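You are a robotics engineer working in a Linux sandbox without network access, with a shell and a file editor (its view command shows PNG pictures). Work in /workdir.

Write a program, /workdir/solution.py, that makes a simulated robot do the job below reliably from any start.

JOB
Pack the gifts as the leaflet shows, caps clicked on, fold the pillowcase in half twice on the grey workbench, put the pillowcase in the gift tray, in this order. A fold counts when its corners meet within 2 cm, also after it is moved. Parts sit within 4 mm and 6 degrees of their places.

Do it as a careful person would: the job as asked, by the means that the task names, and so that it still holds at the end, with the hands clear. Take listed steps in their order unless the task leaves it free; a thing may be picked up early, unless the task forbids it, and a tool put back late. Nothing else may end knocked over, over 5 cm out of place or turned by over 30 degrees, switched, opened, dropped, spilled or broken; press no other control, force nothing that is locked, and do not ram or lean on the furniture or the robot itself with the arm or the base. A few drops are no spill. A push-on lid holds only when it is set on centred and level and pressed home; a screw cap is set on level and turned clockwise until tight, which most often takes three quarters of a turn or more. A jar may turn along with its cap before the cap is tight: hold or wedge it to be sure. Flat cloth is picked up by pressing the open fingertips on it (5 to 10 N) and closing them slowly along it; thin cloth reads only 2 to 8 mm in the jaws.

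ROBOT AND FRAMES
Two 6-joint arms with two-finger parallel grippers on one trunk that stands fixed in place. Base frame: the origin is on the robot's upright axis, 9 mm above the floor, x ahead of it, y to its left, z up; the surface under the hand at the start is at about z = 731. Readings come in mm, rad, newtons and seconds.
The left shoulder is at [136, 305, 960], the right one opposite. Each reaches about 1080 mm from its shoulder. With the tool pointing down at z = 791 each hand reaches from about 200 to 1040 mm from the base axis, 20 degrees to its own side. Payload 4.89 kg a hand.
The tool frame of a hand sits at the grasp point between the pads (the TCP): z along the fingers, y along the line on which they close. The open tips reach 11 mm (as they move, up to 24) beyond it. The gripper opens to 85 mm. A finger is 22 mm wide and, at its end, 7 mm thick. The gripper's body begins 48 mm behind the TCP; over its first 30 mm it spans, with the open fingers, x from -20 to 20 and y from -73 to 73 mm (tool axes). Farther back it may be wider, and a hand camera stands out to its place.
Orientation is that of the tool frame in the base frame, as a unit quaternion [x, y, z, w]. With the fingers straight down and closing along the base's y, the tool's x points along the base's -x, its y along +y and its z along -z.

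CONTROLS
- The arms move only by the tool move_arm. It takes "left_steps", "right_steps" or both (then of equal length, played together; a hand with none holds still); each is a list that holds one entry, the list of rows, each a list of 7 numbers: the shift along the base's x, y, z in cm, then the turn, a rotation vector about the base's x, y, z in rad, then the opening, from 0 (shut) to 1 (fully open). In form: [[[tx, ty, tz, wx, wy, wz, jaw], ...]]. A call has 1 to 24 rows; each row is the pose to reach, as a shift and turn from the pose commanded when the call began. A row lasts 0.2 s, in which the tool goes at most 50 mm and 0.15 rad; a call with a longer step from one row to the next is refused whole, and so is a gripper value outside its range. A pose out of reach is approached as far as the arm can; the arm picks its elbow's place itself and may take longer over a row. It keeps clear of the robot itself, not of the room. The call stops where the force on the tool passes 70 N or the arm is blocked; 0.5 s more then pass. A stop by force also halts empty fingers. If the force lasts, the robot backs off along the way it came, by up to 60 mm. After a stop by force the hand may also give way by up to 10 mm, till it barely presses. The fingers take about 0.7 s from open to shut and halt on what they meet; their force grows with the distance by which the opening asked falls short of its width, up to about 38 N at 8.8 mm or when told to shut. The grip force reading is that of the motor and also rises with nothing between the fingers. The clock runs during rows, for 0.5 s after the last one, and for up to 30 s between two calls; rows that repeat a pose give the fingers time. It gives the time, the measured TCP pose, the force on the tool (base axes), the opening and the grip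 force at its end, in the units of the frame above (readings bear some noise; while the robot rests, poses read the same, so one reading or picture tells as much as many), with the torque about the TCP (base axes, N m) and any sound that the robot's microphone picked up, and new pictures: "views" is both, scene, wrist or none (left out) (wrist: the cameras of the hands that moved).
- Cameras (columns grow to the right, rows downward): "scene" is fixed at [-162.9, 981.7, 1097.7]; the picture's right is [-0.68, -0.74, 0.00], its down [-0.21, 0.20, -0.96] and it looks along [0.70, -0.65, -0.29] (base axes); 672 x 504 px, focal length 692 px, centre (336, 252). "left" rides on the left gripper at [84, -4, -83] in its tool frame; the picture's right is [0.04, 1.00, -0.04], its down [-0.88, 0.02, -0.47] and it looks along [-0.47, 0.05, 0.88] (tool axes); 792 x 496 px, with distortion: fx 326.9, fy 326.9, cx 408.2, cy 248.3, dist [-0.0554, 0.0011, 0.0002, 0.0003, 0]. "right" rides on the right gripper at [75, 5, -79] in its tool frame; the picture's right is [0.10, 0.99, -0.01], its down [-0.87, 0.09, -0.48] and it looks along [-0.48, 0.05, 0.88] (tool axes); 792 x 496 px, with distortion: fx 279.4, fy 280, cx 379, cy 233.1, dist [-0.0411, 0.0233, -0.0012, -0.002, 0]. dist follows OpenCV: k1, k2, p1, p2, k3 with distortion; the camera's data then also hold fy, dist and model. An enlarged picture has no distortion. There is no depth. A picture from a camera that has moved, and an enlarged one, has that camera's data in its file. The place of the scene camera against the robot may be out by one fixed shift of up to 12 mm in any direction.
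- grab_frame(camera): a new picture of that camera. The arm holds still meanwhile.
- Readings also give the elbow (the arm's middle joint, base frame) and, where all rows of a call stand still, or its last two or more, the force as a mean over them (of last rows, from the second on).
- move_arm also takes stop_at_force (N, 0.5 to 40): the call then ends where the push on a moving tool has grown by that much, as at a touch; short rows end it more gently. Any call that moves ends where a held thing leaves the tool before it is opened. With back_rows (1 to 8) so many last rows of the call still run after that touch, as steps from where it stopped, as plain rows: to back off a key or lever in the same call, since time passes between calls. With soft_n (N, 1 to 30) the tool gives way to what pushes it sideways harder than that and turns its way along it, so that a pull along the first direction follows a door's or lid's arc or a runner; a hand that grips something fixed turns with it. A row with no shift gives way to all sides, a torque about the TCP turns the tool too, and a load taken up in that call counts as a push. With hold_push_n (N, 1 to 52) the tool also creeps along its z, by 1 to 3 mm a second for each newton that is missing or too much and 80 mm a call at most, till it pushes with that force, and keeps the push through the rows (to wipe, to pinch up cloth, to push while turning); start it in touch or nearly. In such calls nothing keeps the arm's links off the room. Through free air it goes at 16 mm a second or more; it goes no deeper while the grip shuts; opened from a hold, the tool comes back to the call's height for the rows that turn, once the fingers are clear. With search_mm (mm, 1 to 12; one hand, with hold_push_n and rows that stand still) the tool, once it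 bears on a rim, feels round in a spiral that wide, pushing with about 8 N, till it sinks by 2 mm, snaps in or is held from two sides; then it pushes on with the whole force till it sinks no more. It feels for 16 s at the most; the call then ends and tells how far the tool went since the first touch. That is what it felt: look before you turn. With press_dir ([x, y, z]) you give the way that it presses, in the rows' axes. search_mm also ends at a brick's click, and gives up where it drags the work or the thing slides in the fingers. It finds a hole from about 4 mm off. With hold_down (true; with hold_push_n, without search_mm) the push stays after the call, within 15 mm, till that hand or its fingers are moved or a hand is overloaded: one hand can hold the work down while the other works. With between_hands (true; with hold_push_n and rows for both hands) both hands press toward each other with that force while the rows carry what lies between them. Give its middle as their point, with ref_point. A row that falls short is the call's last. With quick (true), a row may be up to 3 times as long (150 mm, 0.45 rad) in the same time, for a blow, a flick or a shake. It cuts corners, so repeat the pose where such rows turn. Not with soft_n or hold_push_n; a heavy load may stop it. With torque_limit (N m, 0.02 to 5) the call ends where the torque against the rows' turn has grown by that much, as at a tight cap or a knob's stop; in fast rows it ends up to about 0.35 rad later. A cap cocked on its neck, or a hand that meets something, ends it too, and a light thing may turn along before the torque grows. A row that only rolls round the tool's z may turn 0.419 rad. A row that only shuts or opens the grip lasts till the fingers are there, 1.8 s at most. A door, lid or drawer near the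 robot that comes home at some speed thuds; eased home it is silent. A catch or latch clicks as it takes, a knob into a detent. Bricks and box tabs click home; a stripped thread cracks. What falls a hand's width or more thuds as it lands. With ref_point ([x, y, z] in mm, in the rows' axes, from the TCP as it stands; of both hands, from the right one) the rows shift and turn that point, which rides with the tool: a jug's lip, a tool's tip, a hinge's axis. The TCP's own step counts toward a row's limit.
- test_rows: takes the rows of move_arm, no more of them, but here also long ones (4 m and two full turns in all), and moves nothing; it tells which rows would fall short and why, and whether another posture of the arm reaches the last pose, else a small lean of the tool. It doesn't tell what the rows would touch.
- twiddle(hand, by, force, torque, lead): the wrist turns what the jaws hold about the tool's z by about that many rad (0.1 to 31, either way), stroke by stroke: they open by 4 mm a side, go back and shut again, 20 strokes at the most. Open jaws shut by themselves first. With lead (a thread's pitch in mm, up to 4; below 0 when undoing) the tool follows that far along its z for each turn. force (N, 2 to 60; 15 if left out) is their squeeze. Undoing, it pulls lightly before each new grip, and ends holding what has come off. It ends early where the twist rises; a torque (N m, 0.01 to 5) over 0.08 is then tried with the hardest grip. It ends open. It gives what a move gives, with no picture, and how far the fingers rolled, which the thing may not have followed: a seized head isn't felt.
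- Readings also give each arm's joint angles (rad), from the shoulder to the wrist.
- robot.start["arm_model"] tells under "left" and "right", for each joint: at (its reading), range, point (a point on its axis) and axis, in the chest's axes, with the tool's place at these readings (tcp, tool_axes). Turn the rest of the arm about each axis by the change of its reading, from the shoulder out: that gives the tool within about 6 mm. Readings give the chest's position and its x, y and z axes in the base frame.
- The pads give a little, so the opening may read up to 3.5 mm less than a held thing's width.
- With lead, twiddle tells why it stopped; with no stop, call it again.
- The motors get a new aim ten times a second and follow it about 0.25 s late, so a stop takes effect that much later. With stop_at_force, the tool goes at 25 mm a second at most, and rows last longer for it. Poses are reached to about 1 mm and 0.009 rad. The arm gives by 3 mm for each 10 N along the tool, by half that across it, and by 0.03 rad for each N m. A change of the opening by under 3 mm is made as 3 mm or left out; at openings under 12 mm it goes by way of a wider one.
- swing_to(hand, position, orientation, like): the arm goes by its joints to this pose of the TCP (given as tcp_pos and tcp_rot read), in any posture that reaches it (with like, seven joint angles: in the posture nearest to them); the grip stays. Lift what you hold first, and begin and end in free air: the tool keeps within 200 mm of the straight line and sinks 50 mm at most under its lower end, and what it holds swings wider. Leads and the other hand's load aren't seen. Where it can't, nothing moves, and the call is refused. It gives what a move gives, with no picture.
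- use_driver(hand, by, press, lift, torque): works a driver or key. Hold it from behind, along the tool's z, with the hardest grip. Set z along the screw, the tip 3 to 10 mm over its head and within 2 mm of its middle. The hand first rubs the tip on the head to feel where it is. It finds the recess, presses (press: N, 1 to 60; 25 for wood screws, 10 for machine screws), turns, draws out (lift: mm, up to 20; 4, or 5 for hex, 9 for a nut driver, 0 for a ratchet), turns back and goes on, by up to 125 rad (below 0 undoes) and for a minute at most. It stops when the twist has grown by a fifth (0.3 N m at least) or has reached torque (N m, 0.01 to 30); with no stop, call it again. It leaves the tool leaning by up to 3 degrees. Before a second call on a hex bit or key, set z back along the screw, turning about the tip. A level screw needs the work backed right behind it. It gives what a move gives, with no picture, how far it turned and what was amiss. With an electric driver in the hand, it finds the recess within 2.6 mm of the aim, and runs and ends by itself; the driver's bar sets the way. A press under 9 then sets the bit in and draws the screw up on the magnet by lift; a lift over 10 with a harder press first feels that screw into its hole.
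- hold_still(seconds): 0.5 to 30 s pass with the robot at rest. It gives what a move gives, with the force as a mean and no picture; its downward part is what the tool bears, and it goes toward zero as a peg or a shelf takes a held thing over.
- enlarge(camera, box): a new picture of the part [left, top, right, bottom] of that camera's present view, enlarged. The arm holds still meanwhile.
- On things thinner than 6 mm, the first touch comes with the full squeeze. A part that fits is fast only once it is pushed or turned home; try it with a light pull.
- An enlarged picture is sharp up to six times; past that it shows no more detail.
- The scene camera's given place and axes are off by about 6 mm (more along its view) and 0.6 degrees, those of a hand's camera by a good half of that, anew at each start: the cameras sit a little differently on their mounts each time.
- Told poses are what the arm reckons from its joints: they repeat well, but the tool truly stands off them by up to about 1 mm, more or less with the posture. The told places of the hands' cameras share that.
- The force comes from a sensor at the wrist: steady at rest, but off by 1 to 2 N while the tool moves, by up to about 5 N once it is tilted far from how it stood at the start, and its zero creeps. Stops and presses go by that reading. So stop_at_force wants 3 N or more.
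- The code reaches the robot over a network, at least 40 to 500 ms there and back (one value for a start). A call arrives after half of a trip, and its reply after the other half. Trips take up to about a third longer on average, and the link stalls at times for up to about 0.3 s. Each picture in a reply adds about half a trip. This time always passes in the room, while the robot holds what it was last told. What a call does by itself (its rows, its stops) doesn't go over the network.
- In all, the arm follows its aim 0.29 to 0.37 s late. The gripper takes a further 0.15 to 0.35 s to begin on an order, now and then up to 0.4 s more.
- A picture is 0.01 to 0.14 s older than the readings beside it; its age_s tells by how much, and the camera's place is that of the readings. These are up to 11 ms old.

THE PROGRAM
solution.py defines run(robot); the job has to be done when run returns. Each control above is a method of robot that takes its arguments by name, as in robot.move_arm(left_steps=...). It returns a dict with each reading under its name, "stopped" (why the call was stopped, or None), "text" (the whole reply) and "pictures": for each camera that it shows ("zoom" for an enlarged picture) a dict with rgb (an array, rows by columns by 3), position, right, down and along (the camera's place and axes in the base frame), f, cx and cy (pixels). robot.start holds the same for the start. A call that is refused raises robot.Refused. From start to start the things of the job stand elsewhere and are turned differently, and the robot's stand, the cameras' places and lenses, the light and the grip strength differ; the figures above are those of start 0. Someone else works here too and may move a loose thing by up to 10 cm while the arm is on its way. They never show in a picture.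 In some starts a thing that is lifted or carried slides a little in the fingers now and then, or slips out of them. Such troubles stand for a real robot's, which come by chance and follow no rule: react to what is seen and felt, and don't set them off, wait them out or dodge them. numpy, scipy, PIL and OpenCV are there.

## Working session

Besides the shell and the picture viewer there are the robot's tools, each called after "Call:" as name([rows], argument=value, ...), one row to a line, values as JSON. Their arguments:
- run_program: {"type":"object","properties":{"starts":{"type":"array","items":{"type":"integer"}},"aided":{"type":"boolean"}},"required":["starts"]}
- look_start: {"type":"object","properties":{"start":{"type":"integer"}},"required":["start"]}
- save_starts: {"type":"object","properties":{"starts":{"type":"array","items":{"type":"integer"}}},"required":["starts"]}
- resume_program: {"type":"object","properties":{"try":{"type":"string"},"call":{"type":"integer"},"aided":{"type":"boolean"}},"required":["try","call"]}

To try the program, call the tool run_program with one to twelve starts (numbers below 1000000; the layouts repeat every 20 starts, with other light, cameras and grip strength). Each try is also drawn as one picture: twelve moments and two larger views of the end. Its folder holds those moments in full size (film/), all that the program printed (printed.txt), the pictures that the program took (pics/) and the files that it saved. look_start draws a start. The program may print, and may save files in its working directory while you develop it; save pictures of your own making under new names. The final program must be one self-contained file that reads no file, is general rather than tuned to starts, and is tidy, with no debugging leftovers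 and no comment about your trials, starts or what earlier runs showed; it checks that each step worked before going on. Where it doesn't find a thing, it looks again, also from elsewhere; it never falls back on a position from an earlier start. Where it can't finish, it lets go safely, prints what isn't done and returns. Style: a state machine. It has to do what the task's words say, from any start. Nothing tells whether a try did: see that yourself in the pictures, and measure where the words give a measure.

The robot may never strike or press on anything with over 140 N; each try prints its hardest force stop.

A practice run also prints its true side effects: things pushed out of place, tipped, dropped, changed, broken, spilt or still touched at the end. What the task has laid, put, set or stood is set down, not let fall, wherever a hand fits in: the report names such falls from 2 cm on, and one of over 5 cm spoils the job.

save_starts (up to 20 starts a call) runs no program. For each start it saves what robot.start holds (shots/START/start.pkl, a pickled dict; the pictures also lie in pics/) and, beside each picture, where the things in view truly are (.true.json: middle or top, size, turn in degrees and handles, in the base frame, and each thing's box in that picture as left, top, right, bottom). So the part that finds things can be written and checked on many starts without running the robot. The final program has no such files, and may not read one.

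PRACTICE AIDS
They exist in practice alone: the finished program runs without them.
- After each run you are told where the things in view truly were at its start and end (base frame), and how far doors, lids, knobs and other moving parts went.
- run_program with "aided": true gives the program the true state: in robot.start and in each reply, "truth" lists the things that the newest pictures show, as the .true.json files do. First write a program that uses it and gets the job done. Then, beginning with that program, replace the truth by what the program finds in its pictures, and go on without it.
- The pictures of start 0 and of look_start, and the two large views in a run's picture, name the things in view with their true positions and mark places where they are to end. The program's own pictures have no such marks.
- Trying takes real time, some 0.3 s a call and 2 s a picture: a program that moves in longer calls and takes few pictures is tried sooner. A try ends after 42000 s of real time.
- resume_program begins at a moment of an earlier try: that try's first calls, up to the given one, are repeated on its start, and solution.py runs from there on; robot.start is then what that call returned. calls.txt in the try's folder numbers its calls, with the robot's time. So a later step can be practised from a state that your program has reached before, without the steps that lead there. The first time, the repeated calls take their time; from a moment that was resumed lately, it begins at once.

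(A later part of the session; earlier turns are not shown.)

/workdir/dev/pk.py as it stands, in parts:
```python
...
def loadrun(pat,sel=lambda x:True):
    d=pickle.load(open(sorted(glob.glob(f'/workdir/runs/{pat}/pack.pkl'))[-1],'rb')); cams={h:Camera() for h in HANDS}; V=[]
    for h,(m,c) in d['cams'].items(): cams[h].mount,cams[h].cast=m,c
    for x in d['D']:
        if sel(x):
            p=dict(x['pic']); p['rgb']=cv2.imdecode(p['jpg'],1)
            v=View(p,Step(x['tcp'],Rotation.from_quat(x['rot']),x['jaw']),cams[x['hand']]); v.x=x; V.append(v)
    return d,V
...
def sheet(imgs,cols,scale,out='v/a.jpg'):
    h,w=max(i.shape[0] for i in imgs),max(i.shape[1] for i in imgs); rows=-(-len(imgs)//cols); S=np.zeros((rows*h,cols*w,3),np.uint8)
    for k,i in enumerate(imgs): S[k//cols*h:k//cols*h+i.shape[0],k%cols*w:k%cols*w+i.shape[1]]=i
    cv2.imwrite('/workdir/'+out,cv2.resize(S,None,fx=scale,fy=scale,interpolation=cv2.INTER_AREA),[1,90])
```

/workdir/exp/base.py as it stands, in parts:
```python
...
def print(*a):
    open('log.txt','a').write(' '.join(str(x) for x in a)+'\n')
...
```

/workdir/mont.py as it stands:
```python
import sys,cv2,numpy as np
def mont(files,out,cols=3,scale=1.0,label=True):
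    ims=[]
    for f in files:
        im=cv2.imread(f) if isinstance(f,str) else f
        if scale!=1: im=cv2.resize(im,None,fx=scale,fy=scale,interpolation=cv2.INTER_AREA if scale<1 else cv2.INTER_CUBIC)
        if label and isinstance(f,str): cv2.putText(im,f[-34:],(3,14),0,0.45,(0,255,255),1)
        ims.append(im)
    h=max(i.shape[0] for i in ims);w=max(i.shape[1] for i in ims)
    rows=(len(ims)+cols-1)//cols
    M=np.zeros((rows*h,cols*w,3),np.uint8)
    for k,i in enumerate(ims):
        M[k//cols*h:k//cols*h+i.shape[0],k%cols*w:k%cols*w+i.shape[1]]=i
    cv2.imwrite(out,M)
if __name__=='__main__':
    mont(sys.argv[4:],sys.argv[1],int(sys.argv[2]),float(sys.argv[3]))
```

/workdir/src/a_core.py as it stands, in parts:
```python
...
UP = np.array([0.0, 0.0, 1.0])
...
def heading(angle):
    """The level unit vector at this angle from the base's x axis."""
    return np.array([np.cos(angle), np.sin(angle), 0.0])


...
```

```bash
cd /workdir && cat > dev/t5.py <<'E'
from pk import *
imgs=[]
for f in sorted(glob.glob(f'runs/{sys.argv[1]}_*')):
    d,V=loadrun(f[5:]); out=[]
    for v in V:
        C=np.array(v.x['truth']['pillowcase']['own_corners']); C=C if v.x['side']>0 else C[[1,0,3,2]]
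        if v.x['tag'][0]=='j':
            tip=v.hand_pose.pos+v.hand_pose.rot.apply(UP*24); A=np.array([heading(v.x['fold'][1][1]),UP]).T
            out.append(v.x['tag']+' '+str(np.linalg.norm((C-tip)@A,axis=1).round()[[3,0,1,2]]))
    print(f[14:],*out)
    if f[14:] in sys.argv[2:]: imgs+=[v.rgb[:,130:660,::-1] for v in V[:5]]
sheet(imgs,5,.72)
E
python3 dev/t5.py 043 13 4 17
```

```text
0 j4/4 [116. 125. 134. 122.] j4/4 [ 96. 104. 119. 100.]
1 j4/4 [115. 123. 137. 119.] j10/4 [ 98. 106. 121.  94.]
11 j4/3 [114. 120. 137. 120.] j12/5 [ 90.  98. 114. 102.]
13 j4/6 [115. 120. 137. 124.] j10/6 [ 86.  94. 109.  96.]
14 j4/3 [113. 119. 128. 116.] j6/4 [ 90.  95. 118. 122.]
15 j11/4 [116. 123. 139. 124.] j11/4 [ 88.  98. 116. 110.]
17 j10/4 [115. 118. 141. 122.] j10/11 [ 85.  93. 127. 111.]
19 j4/4 [116. 125. 121. 116.] j8/7 [101. 108. 105. 121.]
3 j4/6 [116. 125. 150. 122.] j10/4 [ 87.  98. 134. 108.]
4 j4/4 [113. 119. 137. 123.] j5/4 [ 87.  91. 104.  92.]
5 j4/4 [115. 134. 135. 122.] j8/5 [ 88. 110. 106.  95.]
8 j4/3 [115. 119. 136. 122.] j6/6 [ 84.  90. 104.  93.]
```

View /workdir/v/a.jpg

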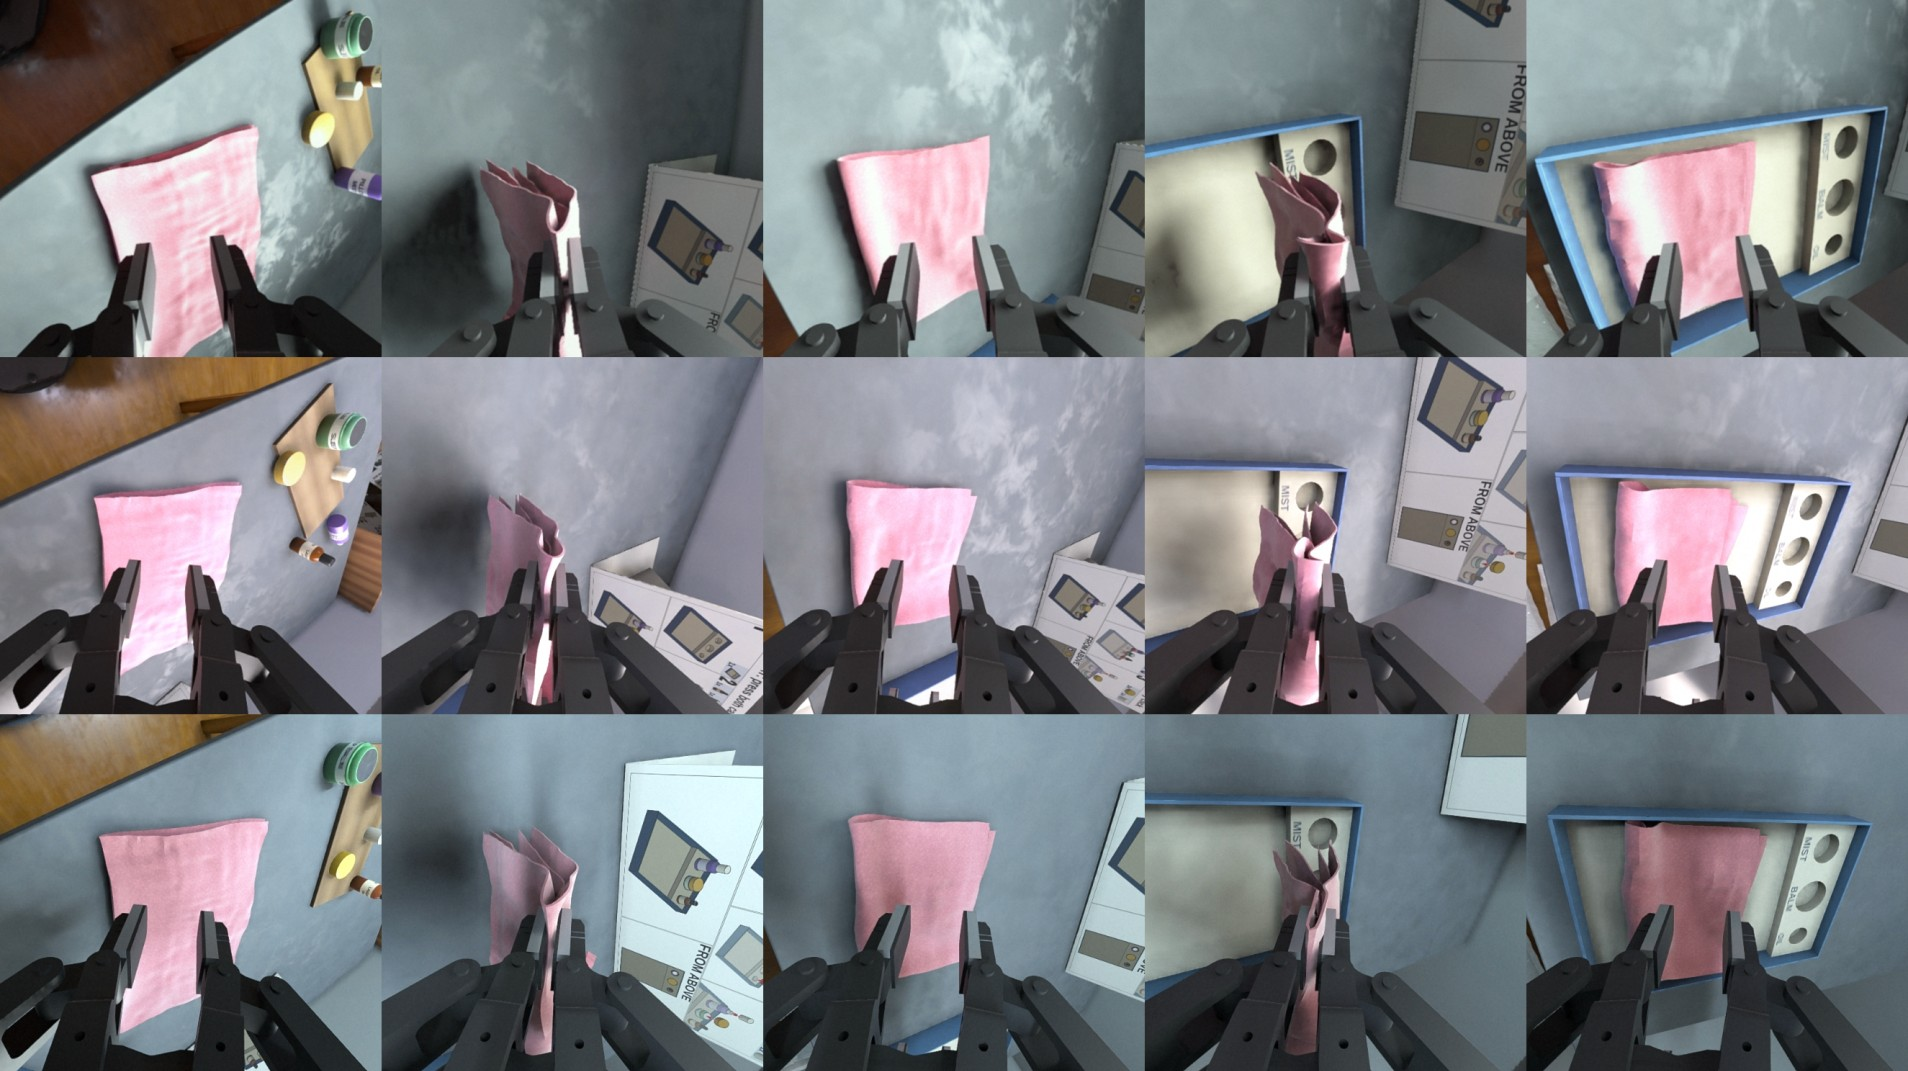

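```bash
cd /workdir && ls && wc -l src/* && cat build.sh && cat src/a_core.py src/b_view.py
```

```text
build.sh
cl.sh
dev
exp
last.sh
mont.py
pics
runs
shots
solution.py
src
src_old
start0
sum.py
tr.sh
v
  281 src/a_core.py
  297 src/b_view.py
  388 src/c_find.py
  111 src/c_sheet.py
  187 src/d_grip.py
  154 src/e_cloth.py
  310 src/f_pack.py
  177 src/g_job.py
 1905 total
#!/bin/bash
# usage: build.sh harness...
cd /workdir; rm -rf /tmp/ticket; mkdir -p /tmp/ticket; chmod 777 /tmp/ticket; fs=""; for h in "$@"; do fs="$fs dev/$h.py"; done
cat src/[a-z]_*.py $fs > solution.py; python3 -m pyflakes solution.py 2>/dev/null | grep -v "unable to detect" | head; python3 -c "import ast;ast.parse(open('solution.py').read())"
"""Packs a gift tray, folds a pillowcase twice and lays it in the tray.

Lengths are in mm, angles in rad and forces in N; places are in the robot's base frame.
"""
import itertools
from collections import Counter, namedtuple
from contextlib import suppress
from enum import Enum, auto
from functools import cached_property

import cv2
import numpy as np
from scipy import ndimage
from scipy.optimize import least_squares
from scipy.spatial import cKDTree
from scipy.spatial.transform import Rotation

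HANDS = ("left", "right")
UP = np.array([0.0, 0.0, 1.0])
FULL_OPEN = 85.0
TIP = 24.0                  # how far the shut fingertips reach beyond the TCP
ROW_SHIFT, ROW_TURN, CALL_ROWS = 46.0, 0.14, 24


class Trouble(Exception):
    """A step did not work."""


class Slipped(Trouble):
    """What was held has left the fingers."""


# ---------------------------------------------------------------- geometry

def unit(v):
    return np.asarray(v, float) / np.linalg.norm(v)


def heading(angle):
    """The level unit vector at this angle from the base's x axis."""
    return np.array([np.cos(angle), np.sin(angle), 0.0])


def bearing(v):
    return float(np.arctan2(v[1], v[0]))


def wrap(angle):
    return (angle + np.pi) % (2 * np.pi) - np.pi


def at_height(point, z):
    return np.array([point[0], point[1], z], float)


def level_distance(a, b):
    return float(np.hypot(a[0] - b[0], a[1] - b[1]))


def pointing_down(yaw, pitch=0.0):
    """Fingers down, the hand camera looking along `yaw`; `pitch` swings the fingertips that way."""
    return Rotation.from_euler("ZY", [yaw, np.pi - pitch])


def tip_reach(opening):
    """How far the fingertips reach beyond the TCP at this opening."""
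    link = 57.15
    return TIP - link + np.sqrt(link ** 2 - (opening / 2 - 6) ** 2)


def capsule_gap(first, second):
    """The least distance between two sets of capsules, each (starts, ends, radii)."""
    (a0, a1, ra), (b0, b1, rb) = first, second
    points = (a0[:, None] + np.linspace(0, 1, 12)[:, None] * (a1 - a0)[:, None])[:, :, None]
    along = b1 - b0
    share = np.clip(((points - b0) * along).sum(-1) / np.maximum((along ** 2).sum(-1), 1e-9), 0, 1)
    distance = np.linalg.norm(points - b0 - share[..., None] * along, axis=-1)
    return float((distance.min(1) - ra[:, None] - rb).min())


def capsules(items):
    return tuple(np.array(column, float) for column in zip(*items))


# ---------------------------------------------------------------- arms

Posture = namedtuple("Posture", "spare roll links")
Step = namedtuple("Step", "pos rot jaw")
TOOL = Step(np.zeros(3), Rotation.identity(), 0.0)
NEAREST_WRIST = 277.0           # how near a wrist can come to the axis of its arm's base
SHELF_CORNER = (168.0, 814.0)   # the front and the top of the shelf that carries the arms


class Arm:
    """Elbow-up inverse kinematics, to tell beforehand what can be reached and how near the arms come."""

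    def __init__(self, model, chest):
        points, axes = np.array(model["point"]) + chest, np.array(model["axis"])
        normal = axes[1]

        def in_plane(v):
            return np.linalg.norm(v - (v @ normal) * normal)

        self.base = points[0]
        self.offsets = [(points[k] - points[0]) @ normal for k in (1, 3, 5)]
        self.upper, self.fore = in_plane(points[3] - points[1]), in_plane(points[4] - points[3])
        self.wrist = abs((points[6] - points[5]) @ axes[5])
        self.hand = abs((np.array(model["tcp"]) + chest - points[5]) @ axes[6])
        self.roll_limit = model["range"][6][1]

    def posture(self, pos, rot):
        """The posture for a TCP pose, with the reach that it leaves spare; None if there is none."""
        x, y, z = rot.as_matrix().T
        wrist = pos - self.hand * z
        radius = level_distance(wrist, self.base)
        if radius < abs(self.offsets[2]) + 60:
            return None
        swing = bearing(wrist - self.base) - np.arcsin(self.offsets[2] / radius)
        out, normal = heading(swing), heading(swing + np.pi / 2)
        if abs(z @ normal) > 0.96:
            return None
        last = unit(np.cross(z, normal))
        knuckle = wrist - self.wrist * last
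        far, high = (knuckle - self.base) @ out, (knuckle - self.base)[2]
        span = np.hypot(far, high)
        roll = np.arctan2(np.cross(-last, x) @ z, -last @ x)
        spare = min(self.upper + self.fore - span, radius - NEAREST_WRIST, far - 130, 300 * (self.roll_limit - abs(roll)))
        if spare < 0:
            return None
        rise = np.arctan2(high, far) + np.arccos((span ** 2 + self.upper ** 2 - self.fore ** 2) / (2 * span * self.upper))
        elbow = self.base + self.upper * (np.cos(rise) * out + np.sin(rise) * UP)
        upper, fore, tool = (offset * normal for offset in self.offsets)
        side = unit(tool)
        links = [(self.base + upper, elbow + upper, 62), (elbow + upper + side * 10, elbow + fore, 62),
                 (elbow + fore, knuckle - tool + fore, 45), (knuckle - tool + fore - side * 15, knuckle + side * 15, 45),
                 (knuckle, wrist, 42), (wrist - z * 15, wrist + z * 150, 42),
                 (pos - z * 55 - y * 45, pos - z * 55 + y * 45, 25), (pos - z * 110 + x * 30, pos - z * 90 + x * 88, 25)]
        starts, ends, radii = links = capsules(links)
        over_shelf = np.maximum(np.stack([starts, ends])[:, 3:, ::2] - SHELF_CORNER, 0)
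        spare = min(spare, 3 * (np.linalg.norm(over_shelf, axis=-1) - radii[3:]).min())
        return Posture(spare, roll, links) if spare > 0 else None


def between(start, end, count):
    """`count` even steps from one pose to another, all with the opening of the latter."""
    turn = (end.rot * start.rot.inv()).as_rotvec()
    return [Step(start.pos + (end.pos - start.pos) * s, Rotation.from_rotvec(turn * s) * start.rot, end.jaw)
            for s in np.arange(1, count + 1) / count]


class Rig:
    """The robot's controls, in terms of absolute poses."""

    def __init__(self, robot):
        self.robot = robot
        self.reading = robot.start
        chest = np.array(robot.start["chest position"])
        self.arms = {hand: Arm(robot.start["arm_model"][hand], chest) for hand in HANDS}
        self.aim = {hand: self.measured(hand)._replace(jaw=min(self.opening(hand), FULL_OPEN)) for hand in HANDS}
        self.unsure = set()         # hands whose commanded pose has been moved by a touch
        self.sounds = []

    def measured(self, hand):
        return Step(np.array(self.reading[hand + "_tcp_pos"]), Rotation.from_quat(self.reading[hand + "_tcp_rot"]),
                    self.opening(hand))

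    def opening(self, hand):
        return self.reading[hand + "_opening"]

    def force(self, hand):
        return np.array(self.reading[hand + "_contact_force"])

    def spare_reach(self, hand, pose):
        posture = self.arms[hand].posture(pose.pos, pose.rot)
        return posture.spare if posture else -100.0

    def arm_gap(self, poses):
        postures = [self.arms[hand].posture(pose.pos, pose.rot) for hand, pose in poses.items()]
        return capsule_gap(*(posture.links for posture in postures)) if len(postures) == 2 and all(postures) else np.inf

    def margin(self, poses, gap=5.0):
        """The least of the spare reach at these poses and of what the arms have to spare beyond a gap between them."""
        return min(*(self.spare_reach(hand, pose) for hand, pose in poses.items()), self.arm_gap(poses) - gap)

    def rows(self, paths, stride):
        """Splits the waypoints of the hands into rows that are played together."""
        rows = {hand: [] for hand in paths}
        last = {hand: self.aim[hand] for hand in paths}
        for goals in zip(*paths.values()):
            goals = dict(zip(paths, goals))
            count = max(max(np.linalg.norm(goal.pos - last[hand].pos) / stride,
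                            (goal.rot * last[hand].rot.inv()).magnitude() / ROW_TURN) for hand, goal in goals.items())
            for hand in paths:
                rows[hand] += between(last[hand], goals[hand], max(1, int(np.ceil(count - 0.03))))
            last = goals
        return rows

    def play(self, paths, stride=ROW_SHIFT, **options):
        """Moves the hands through their waypoints; tells whether a touch that was asked for ended the move."""
        feeling = "stop_at_force" in options or "search_mm" in options
        rows_left = np.inf
        while all(paths.values()):
            rows = self.rows(paths, stride)
            rows_left, rows_before = max(map(len, rows.values())), rows_left
            if rows_left >= rows_before:
                raise Trouble("the arm does not get any farther")
            part = {hand: steps[:CALL_ROWS] for hand, steps in rows.items()}
            paths = {hand: steps[CALL_ROWS:] for hand, steps in rows.items()}
            arguments = {hand + "_steps": [[self.row(hand, step) for step in steps]] for hand, steps in part.items()}
            try:
                self.reading = self.robot.move_arm(**arguments, **options)
            except self.robot.Refused as refusal:
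                raise Trouble(f"a move was refused ({refusal})") from refusal
            stopped = self.reading["stopped"]
            self.sounds.append(str(self.reading.get("heard")))
            for hand, steps in part.items():
                self.note_aim(hand, steps[-1], bool(stopped) or "hold_push_n" in options or "soft_n" in options)
            if stopped and "left the tool" in stopped:
                raise Slipped("what was held slipped out of the fingers")
            if stopped and ("blocked" in stopped or not feeling):
                raise Trouble(stopped)
            if stopped:
                return True
        return False

    def row(self, hand, step):
        start = self.aim[hand]
        return [*((step.pos - start.pos) / 10).tolist(), *(step.rot * start.rot.inv()).as_rotvec().tolist(),
                float(np.clip(step.jaw / FULL_OPEN, 0, 1))]

    def note_aim(self, hand, step, touched):
        """After a touch the commanded pose is only known again once the hand has moved off freely."""
        measured = self.measured(hand)._replace(jaw=step.jaw)
        adrift = touched or hand in self.unsure or np.linalg.norm(measured.pos - step.pos) > 3
        if touched:
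            self.unsure.add(hand)
        elif np.linalg.norm(measured.pos - self.aim[hand].pos) > 10:
            self.unsure.discard(hand)
        self.aim[hand] = measured if adrift else step

    def move(self, hand, pos=None, rot=None, jaw=None, **options):
        """A straight move of one hand; what is left out stays as it is."""
        goal = Step(*(now if new is None else new for now, new in zip(self.aim[hand], (pos, rot, jaw))))
        return self.play({hand: [goal]}, **options)

    def shift(self, hands, by, jaw=None, **options):
        paths = {hand: [Step(self.aim[hand].pos + by, self.aim[hand].rot, self.aim[hand].jaw if jaw is None else jaw)]
                 for hand in hands}
        return self.play(paths, **options)

    def sweep(self, hand, start, goal, count=8):
        """Waypoints from one pose to another that turn the way round that the wrist's range allows."""
        def yaw_and_lean(rot):
            z = rot.apply(UP)
            lean = np.cross(-UP, z)
            lean *= np.arccos(np.clip(-z[2], -1, 1)) / max(np.linalg.norm(lean), 1e-9)
            return bearing((Rotation.from_rotvec(-lean) * rot).apply([-1, 0, 0])), lean

        arm = self.arms[hand]
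        (yaw, lean), (end_yaw, end_lean) = yaw_and_lean(start.rot), yaw_and_lean(goal.rot)
        turn = wrap(end_yaw - yaw)
        before, after = arm.posture(start.pos, start.rot), arm.posture(goal.pos, goal.rot)
        if before and after:
            needed = before.roll - after.roll + wrap(bearing(goal.pos - arm.base) - bearing(start.pos - arm.base))
            turn = needed + wrap(turn - needed)
        return [Step(start.pos + (goal.pos - start.pos) * s,
                     Rotation.from_rotvec(lean + (end_lean - lean) * s) * pointing_down(yaw + turn * s), goal.jaw)
                for s in np.arange(1, count + 1) / count]

    def travel(self, goals, height, stride=ROW_SHIFT):
        """Takes the hands to their goals, crossing over at `height` at least."""
        paths = {}
        for hand, goal in goals.items():
            start = self.aim[hand]
            risen = start._replace(pos=at_height(start.pos, max(start.pos[2], height)))
            above = goal._replace(pos=at_height(goal.pos, max(goal.pos[2], height)))
            paths[hand] = [risen, *self.sweep(hand, risen, above, 4), above, goal, goal]
        for steps in list(zip(*paths.values()))[1:]:
            if self.arm_gap({**self.aim, **dict(zip(paths, steps))}) < min(self.arm_gap(self.aim), 0) - 5:
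                raise Trouble("one arm is in the way of the other")
        self.play(paths, stride)


# ---------------------------------------------------------------- pictures

PLAIN_FOCAL = 400.0             # a picture with a longer focal length (in pixels) is an enlarged one


class Chart:
    """A level grid of points: its columns run along `angle`, its rows to the left of that."""

    def __init__(self, centre, angle, size, cell):
        self.centre, self.angle, self.size, self.cell = np.array(centre, float), angle, size, cell
        self.axes = np.array([heading(angle), heading(angle + np.pi / 2)])
        self.shape = (int(size[1] / cell), int(size[0] / cell))
        self.middle = (np.array(self.shape[::-1]) - 1) / 2

    def raised(self, by):
        return Chart(self.centre + UP * by, self.angle, self.size, self.cell)

    def place(self, cells):
        return self.centre + (np.asarray(cells) - self.middle) * self.cell @ self.axes

    def cells(self, points):
        return (np.asarray(points) - self.centre) @ self.axes.T / self.cell + self.middle

    def points(self):
        return self.place(np.stack(np.meshgrid(np.arange(self.shape[1]), np.arange(self.shape[0])), -1))


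def gripper_boxes(opening):
    """Boxes round the fingers and the gripper's body, as corners in the tool frame."""
    inner, tip = opening / 2, tip_reach(opening)
    boxes = [list(itertools.product((-38, 38), (-45, 45), (-100, -72)))]
    for side in (-1, 1):
        boxes.append(list(itertools.product((-14, 14), (side * (inner - 3), side * (inner + 12)), (tip - 42, tip + 3))))
        boxes.append(list(itertools.product((-17, 17), (side * (inner - 1), side * (inner + 30)), (tip - 38,)))
                     + list(itertools.product((-22, 22), (side * 5, side * (inner + 36)), (-78,))))
    return np.array(boxes, float)


class Camera:
    """What is learnt about a hand's camera: the error (turn, shift) of its told place, and its colour cast."""

    def __init__(self):
        self.mount = np.zeros(6)
        self.cast = np.zeros(3, np.float32)


class View:
    """A picture of a hand's camera."""

    def __init__(self, picture, hand_pose, camera):
        self.rgb = np.ascontiguousarray(picture["rgb"])
        self.smooth = cv2.GaussianBlur(self.rgb.astype(np.float32), (0, 0), 0.8)
        self.picture, self.hand_pose, self.camera = picture, hand_pose, camera
        self.last_layer = (None, None)
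        self.told_axes = Rotation.from_matrix([picture["right"], picture["down"], picture["along"]]).as_matrix()
        self.told_position = np.array(picture["position"], float)
        self.focal = np.array([picture["f"], picture.get("fy") or picture["f"]])
        self.centre = np.array([picture["cx"], picture["cy"]])
        self.distortion = np.zeros(5) if picture.get("dist") is None else np.array(picture["dist"], float)
        self.free = np.full(self.rgb.shape[:2], 255, np.uint8)
        for box in gripper_boxes(hand_pose.jaw):
            self.cover(self.free, hand_pose.pos + hand_pose.rot.apply(box))

    @property
    def axes(self):
        return cv2.Rodrigues(self.camera.mount[:3])[0] @ self.told_axes

    @property
    def position(self):
        return self.told_position + self.camera.mount[3:] @ self.told_axes

    @cached_property
    def reduced(self):
        share = PLAIN_FOCAL / self.focal[0]
        (f, fy), (cx, cy) = self.focal * share, (self.centre + 0.5) * share - 0.5
        rgb = cv2.resize(self.rgb, None, fx=share, fy=share, interpolation=cv2.INTER_AREA)
        return View({**self.picture, "rgb": rgb, "f": f, "fy": fy, "cx": cx, "cy": cy}, self.hand_pose, self.camera)

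    @property
    def coarse(self):
        """The same view with no more detail than a plain picture has."""
        return self.reduced if self.focal[0] > PLAIN_FOCAL else self

    def layer(self, colour):
        """A colour measure of the logarithms of red, green and blue, balanced so that the workbench is grey."""
        if self.last_layer[0] is not colour:
            self.last_layer = colour, colour(*cv2.split(np.log(self.smooth + 12) - self.camera.cast))
        return self.last_layer[1]

    @cached_property
    def edge_field(self):
        """For each pixel the doubled angle of its edge's normal, as a vector that is long where the edge is clear."""
        x, y = (cv2.Sobel(self.smooth, cv2.CV_32F, k, 1 - k, scale=1 / 8) for k in (1, 0))
        xx, yy, xy = (x * x).sum(-1), (y * y).sum(-1), (x * y).sum(-1)
        return cv2.GaussianBlur(np.stack([xx - yy, 2 * xy], -1) / (xx + yy + 25)[..., None], (0, 0), 0.8)

    def project(self, points):
        local = (np.asarray(points) - self.position) @ self.axes.T
        flat = local[..., :2] / np.maximum(local[..., 2:], 1.0)
        x, y = flat[..., 0], flat[..., 1]
        k1, k2, p1, p2, k3 = self.distortion
        square = np.minimum(x * x + y * y, 4.0)
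        radial = 1 + square * (k1 + square * (k2 + square * k3))
        bent = np.stack([x * radial + 2 * p1 * x * y + p2 * (square + 2 * x * x),
                         y * radial + 2 * p2 * x * y + p1 * (square + 2 * y * y)], -1)
        return np.clip(bent * self.focal + self.centre, -2e4, 2e4)

    def local_rays(self, pixels):
        bent = (np.asarray(pixels, float).reshape(-1, 1, 2) - self.centre) / self.focal
        flat = cv2.undistortPointsIter(bent, np.eye(3), self.distortion, None, None, (cv2.TERM_CRITERIA_COUNT, 20, 0))
        rays = np.c_[flat[:, 0], np.ones(len(flat))]
        return rays / np.linalg.norm(rays, axis=1, keepdims=True)

    def on_level(self, pixels, height):
        """Where the rays through these pixels meet a level plane."""
        rays = self.local_rays(pixels) @ self.axes
        return self.position + rays * (height - self.position[2]) / np.minimum(rays[:, 2:], -1e-3)

    def cover(self, mask, points):
        """Blanks what the convex body with these corners hides."""
        cv2.fillConvexPoly(mask, cv2.convexHull(np.round(self.project(points)).astype(np.int32)), 0)

    def sample(self, points, layer=None):
        """The colours (or the values of another layer) at these points, and whether each is in plain view."""
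        pixels = self.project(points)
        return lookup(self.rgb if layer is None else layer, pixels), lookup(self.free, pixels) == 255


class Eyes:
    """Takes pictures with the hands' cameras."""

    def __init__(self, rig):
        self.rig = rig
        self.cameras = {hand: Camera() for hand in HANDS}
        self.first = {hand: (self.view(hand, rig.robot.start["pictures"][hand]), rig.measured(hand)) for hand in HANDS}

    def view(self, hand, picture):
        return View(picture, self.rig.measured(hand), self.cameras[hand])

    def look(self, hand):
        return self.view(hand, self.rig.robot.grab_frame(camera=hand)["pictures"][hand])

    def closeup(self, hand, point, radius):
        """An enlarged picture of what lies within `radius` of a point."""
        (view, then), now = self.first[hand], self.rig.measured(hand)
        point = then.pos + (then.rot * now.rot.inv()).apply(point - now.pos)
        size = np.array(view.free.shape[::-1]) - 1
        half = np.clip(radius * view.focal[0] / max((point - view.position) @ view.axes[2], 1.0), 40, size[1] / 2) * size / size[1]
        centre = np.clip(view.project(point), half, size - half)
        box = np.r_[centre - half, centre + half].round().astype(int).tolist()
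        return self.view(hand, self.rig.robot.enlarge(camera=hand, box=box)["pictures"]["zoom"])


def viewpoint(point, yaw, pitch, distance):
    """The pose from which a hand's camera sees a point just clear of the fingers."""
    rot = pointing_down(yaw, pitch)
    return Step(point - rot.apply(np.array([80.0, 0.0, -80.0]) + unit([-0.35, 0.0, 1.0]) * distance), rot, FULL_OPEN)


def lookup(image, pixels):
    """Bilinear samples of an image; zero outside it."""
    flat = np.asarray(pixels, np.float32).reshape(-1, 2)
    padded = np.resize(flat, (len(flat) // 1024 + 1, 1024, 2))
    values = cv2.remap(image, padded, None, cv2.INTER_LINEAR)
    return values.reshape(-1, *image.shape[2:])[:len(flat)].reshape(*pixels.shape[:-1], *image.shape[2:])


def crossing(origin_a, rays_a, origin_b, rays_b):
    """For pairs of rays: the points where they pass each other, and the angles by which they miss."""
    normal = np.cross(rays_a, rays_b)
    size = np.maximum((normal ** 2).sum(-1, keepdims=True), 1e-12)
    base = origin_b - origin_a
    far_a = (np.cross(base, rays_b) * normal).sum(-1, keepdims=True) / size
    far_b = (np.cross(base, rays_a) * normal).sum(-1, keepdims=True) / size
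    miss = (base * normal).sum(-1, keepdims=True) / np.sqrt(size) / np.maximum(np.hypot(far_a, far_b), 1.0)
    return (origin_a + rays_a * far_a + origin_b + rays_b * far_b) / 2, miss[..., 0]


def landmarks(view, chart, strips=4):
    """Rays and descriptors of distinct spots, found in the picture as laid flat on the chart, strip by strip."""
    grey_levels = cv2.cvtColor(view.rgb, cv2.COLOR_RGB2GRAY)
    length, width = chart.size[0], chart.size[1] / strips
    places, looks = [], []
    for offset in (np.arange(strips) - (strips - 1) / 2) * width:
        strip = Chart(chart.centre + chart.axes[1] * offset, chart.angle, (length, width + 30), 1.3)
        flat, seen = view.sample(strip.points(), grey_levels)
        spots, descriptors = cv2.SIFT_create(500, contrastThreshold=0.015).detectAndCompute(
            cv2.createCLAHE(2.0, (6, 3)).apply(flat), cv2.erode(seen.astype(np.uint8), np.ones((23, 23)), borderValue=0))
        places += [strip.place(spot.pt) for spot in spots]
        looks += list(descriptors) if spots else []
    return (view.local_rays(view.project(places)), np.array(looks)) if len(places) > 1 else (None, None)


def calibrate(views, cameras, chart):
    """Corrects the cameras' mounts till the rays to common landmarks meet."""
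    marks = [landmarks(view, chart) for view in views]
    pairs = []
    for (a, (rays_a, looks_a)), (b, (rays_b, looks_b)) in itertools.combinations(zip(views, marks), 2):
        if looks_a is None or looks_b is None or np.linalg.norm(a.position - b.position) < 60:
            continue
        found = np.array([(best.queryIdx, best.trainIdx) for best, second in cv2.BFMatcher().knnMatch(looks_a, looks_b, 2)
                          if best.distance < 0.75 * second.distance], int).reshape(-1, 2)
        rays_a, rays_b = rays_a[found[:, 0]], rays_b[found[:, 1]]
        points, miss = crossing(a.position, rays_a @ a.axes, b.position, rays_b @ b.axes)
        good = (abs(miss) < 0.03) & (points[:, 2] > -60) & (points[:, 2] < chart.centre[2] + 200)
        pairs.append((a, rays_a[good], b, rays_b[good]))

    def misfit(values):
        for camera, change in zip(cameras, values.reshape(-1, 6)):
            camera.mount = change * np.repeat([0.005, 3.0], 3)
        misses = [crossing(a.position, rays_a @ a.axes, b.position, rays_b @ b.axes)[1] for a, rays_a, b, rays_b in pairs]
        return np.concatenate([miss / 0.001 for miss in misses] + [values])

    values = np.zeros(6 * len(cameras))
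    for tolerance in (5.0, 1.0):
        values = least_squares(misfit, values, loss="cauchy", f_scale=tolerance, max_nfev=30).x
    misfit(values)


def balance(views, camera, chart):
    """Takes the commonest colour on the chart for the grey of the workbench."""
    colours = []
    for view in views:
        colour, seen = view.sample(chart.points(), view.smooth)
        colours.append(colour[seen & (colour.max(-1) < 235) & (colour.min(-1) > 50)])
    tints = np.log(np.concatenate(colours) + 12)
    tints -= tints[:, 1:2]
    cast = np.zeros(3)
    for width in (0.2, 0.12, 0.07, 0.05, 0.05):
        cast = np.average(tints, 0, np.exp(-((tints - cast) ** 2).sum(1) / width ** 2) + 1e-9)
    camera.cast = cast.astype(np.float32)


def edge_normals(view, points, tangents):
    """Where edge points lie in the picture, the normals there, and the pixels per mm."""
    pixels = view.project(points)
    along = view.project(points + tangents * 0.5) - pixels
    normals = along[..., ::-1] * (1, -1) / np.maximum(np.linalg.norm(along, axis=-1, keepdims=True), 1e-9)
    return pixels, normals, view.focal[0] / np.maximum((points - view.position) @ view.axes[2], 1.0)


def nearest_edges(view, points, tangents, reach, colour=None):
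    """Searches across predicted edges; gives the pixels found, their normals, pixels per mm, and their clarity (0 to 1).

    With `colour`, only edges count that have more of it to the left of their tangent.
    """
    pixels, normals, zoom = edge_normals(view, points, tangents)
    span = max(reach * np.median(zoom), 2.0)
    offsets = np.arange(-np.ceil(span) - 1.5, np.ceil(span) + 2, 0.5)
    lines = pixels[:, None] + offsets[:, None] * normals[:, None]
    beside = normals[:, None, ::-1] * (1, -1)
    values = np.mean([lookup(view.layer(colour) if colour else view.smooth, lines + beside * side) for side in (-1, 0, 1)], axis=0)
    slope = (values[:, 4:] - values[:, :-4]) / 2
    slope = np.maximum(slope * 200, 0) if colour else np.linalg.norm(slope, axis=-1)
    left, here, right = slope[:, :-2], slope[:, 1:-1], slope[:, 2:]
    offsets = offsets[3:-3]
    merit = np.sqrt(here) * ((here >= left) & (here >= right)) * np.exp(-(offsets / span) ** 2)
    best = np.arange(len(points)), merit.argmax(1)
    shift = offsets[best[1]] + 0.25 * (left - right)[best] / np.minimum((left - 2 * here + right)[best], -1e-6)
    clarity = np.clip(here[best] / 4 - 0.5, 0, 1) * (merit[best] > 0) * (lookup(view.free, lines[:, [0, -1]]).min(1) == 255)
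    return pixels + shift[:, None] * normals, normals, zoom, clarity


def fit_edges(views, outline, values, reaches, spread=np.inf, visible=None, colour=None, slack=1.2):
    """Fits a model to the edges in the pictures; gives its values and the share of its outline that lies on an edge.

    outline(values, eye) gives points and tangents, visible(values, eye, points) which of them can be seen;
    `spread` tells how far each value is expected to lie from its first guess.
    """
    guess = values = np.array(values, float)
    for reach in (*reaches, None):
        found = []
        for view in views:
            points, tangents = outline(values, view.position)
            used = view.sample(points)[1] & (visible(values, view.position, points) if visible else True)
            if used.any():
                found.append((view, used, *nearest_edges(view, points[used], tangents[used], reach or reaches[-1], colour)))
        if not found:
            return values, 0.0

        def gaps(trial):
            return np.concatenate([((view.project(outline(trial, view.position)[0][used]) - pixels) * normals).sum(-1) / zoom
                                   for view, used, pixels, normals, zoom, _ in found])

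        clarity = np.concatenate([item[-1] for item in found])
        gap = gaps(values)
        if reach is None:
            return values, float(np.sum(clarity * np.exp(-(gap / slack) ** 2)) / max(len(gap), 25 * min(len(views), 3)))
        slopes = np.stack([(gaps(values + 1e-3 * change) - gap) / 1e-3 for change in np.eye(len(values))], 1)
        stiffness = np.diag(np.ones(len(values)) / np.square(spread) + 1e-6)
        step = np.zeros(len(values))
        for tolerance in reach * np.array([1, 0.5, 0.3, 0.25]):
            weighted = slopes.T * clarity / (1 + ((gap + slopes @ step) / tolerance) ** 2)
            step = np.linalg.solve(weighted @ slopes + stiffness, stiffness @ (guess - values) - weighted @ gap)
        values = values + step
```

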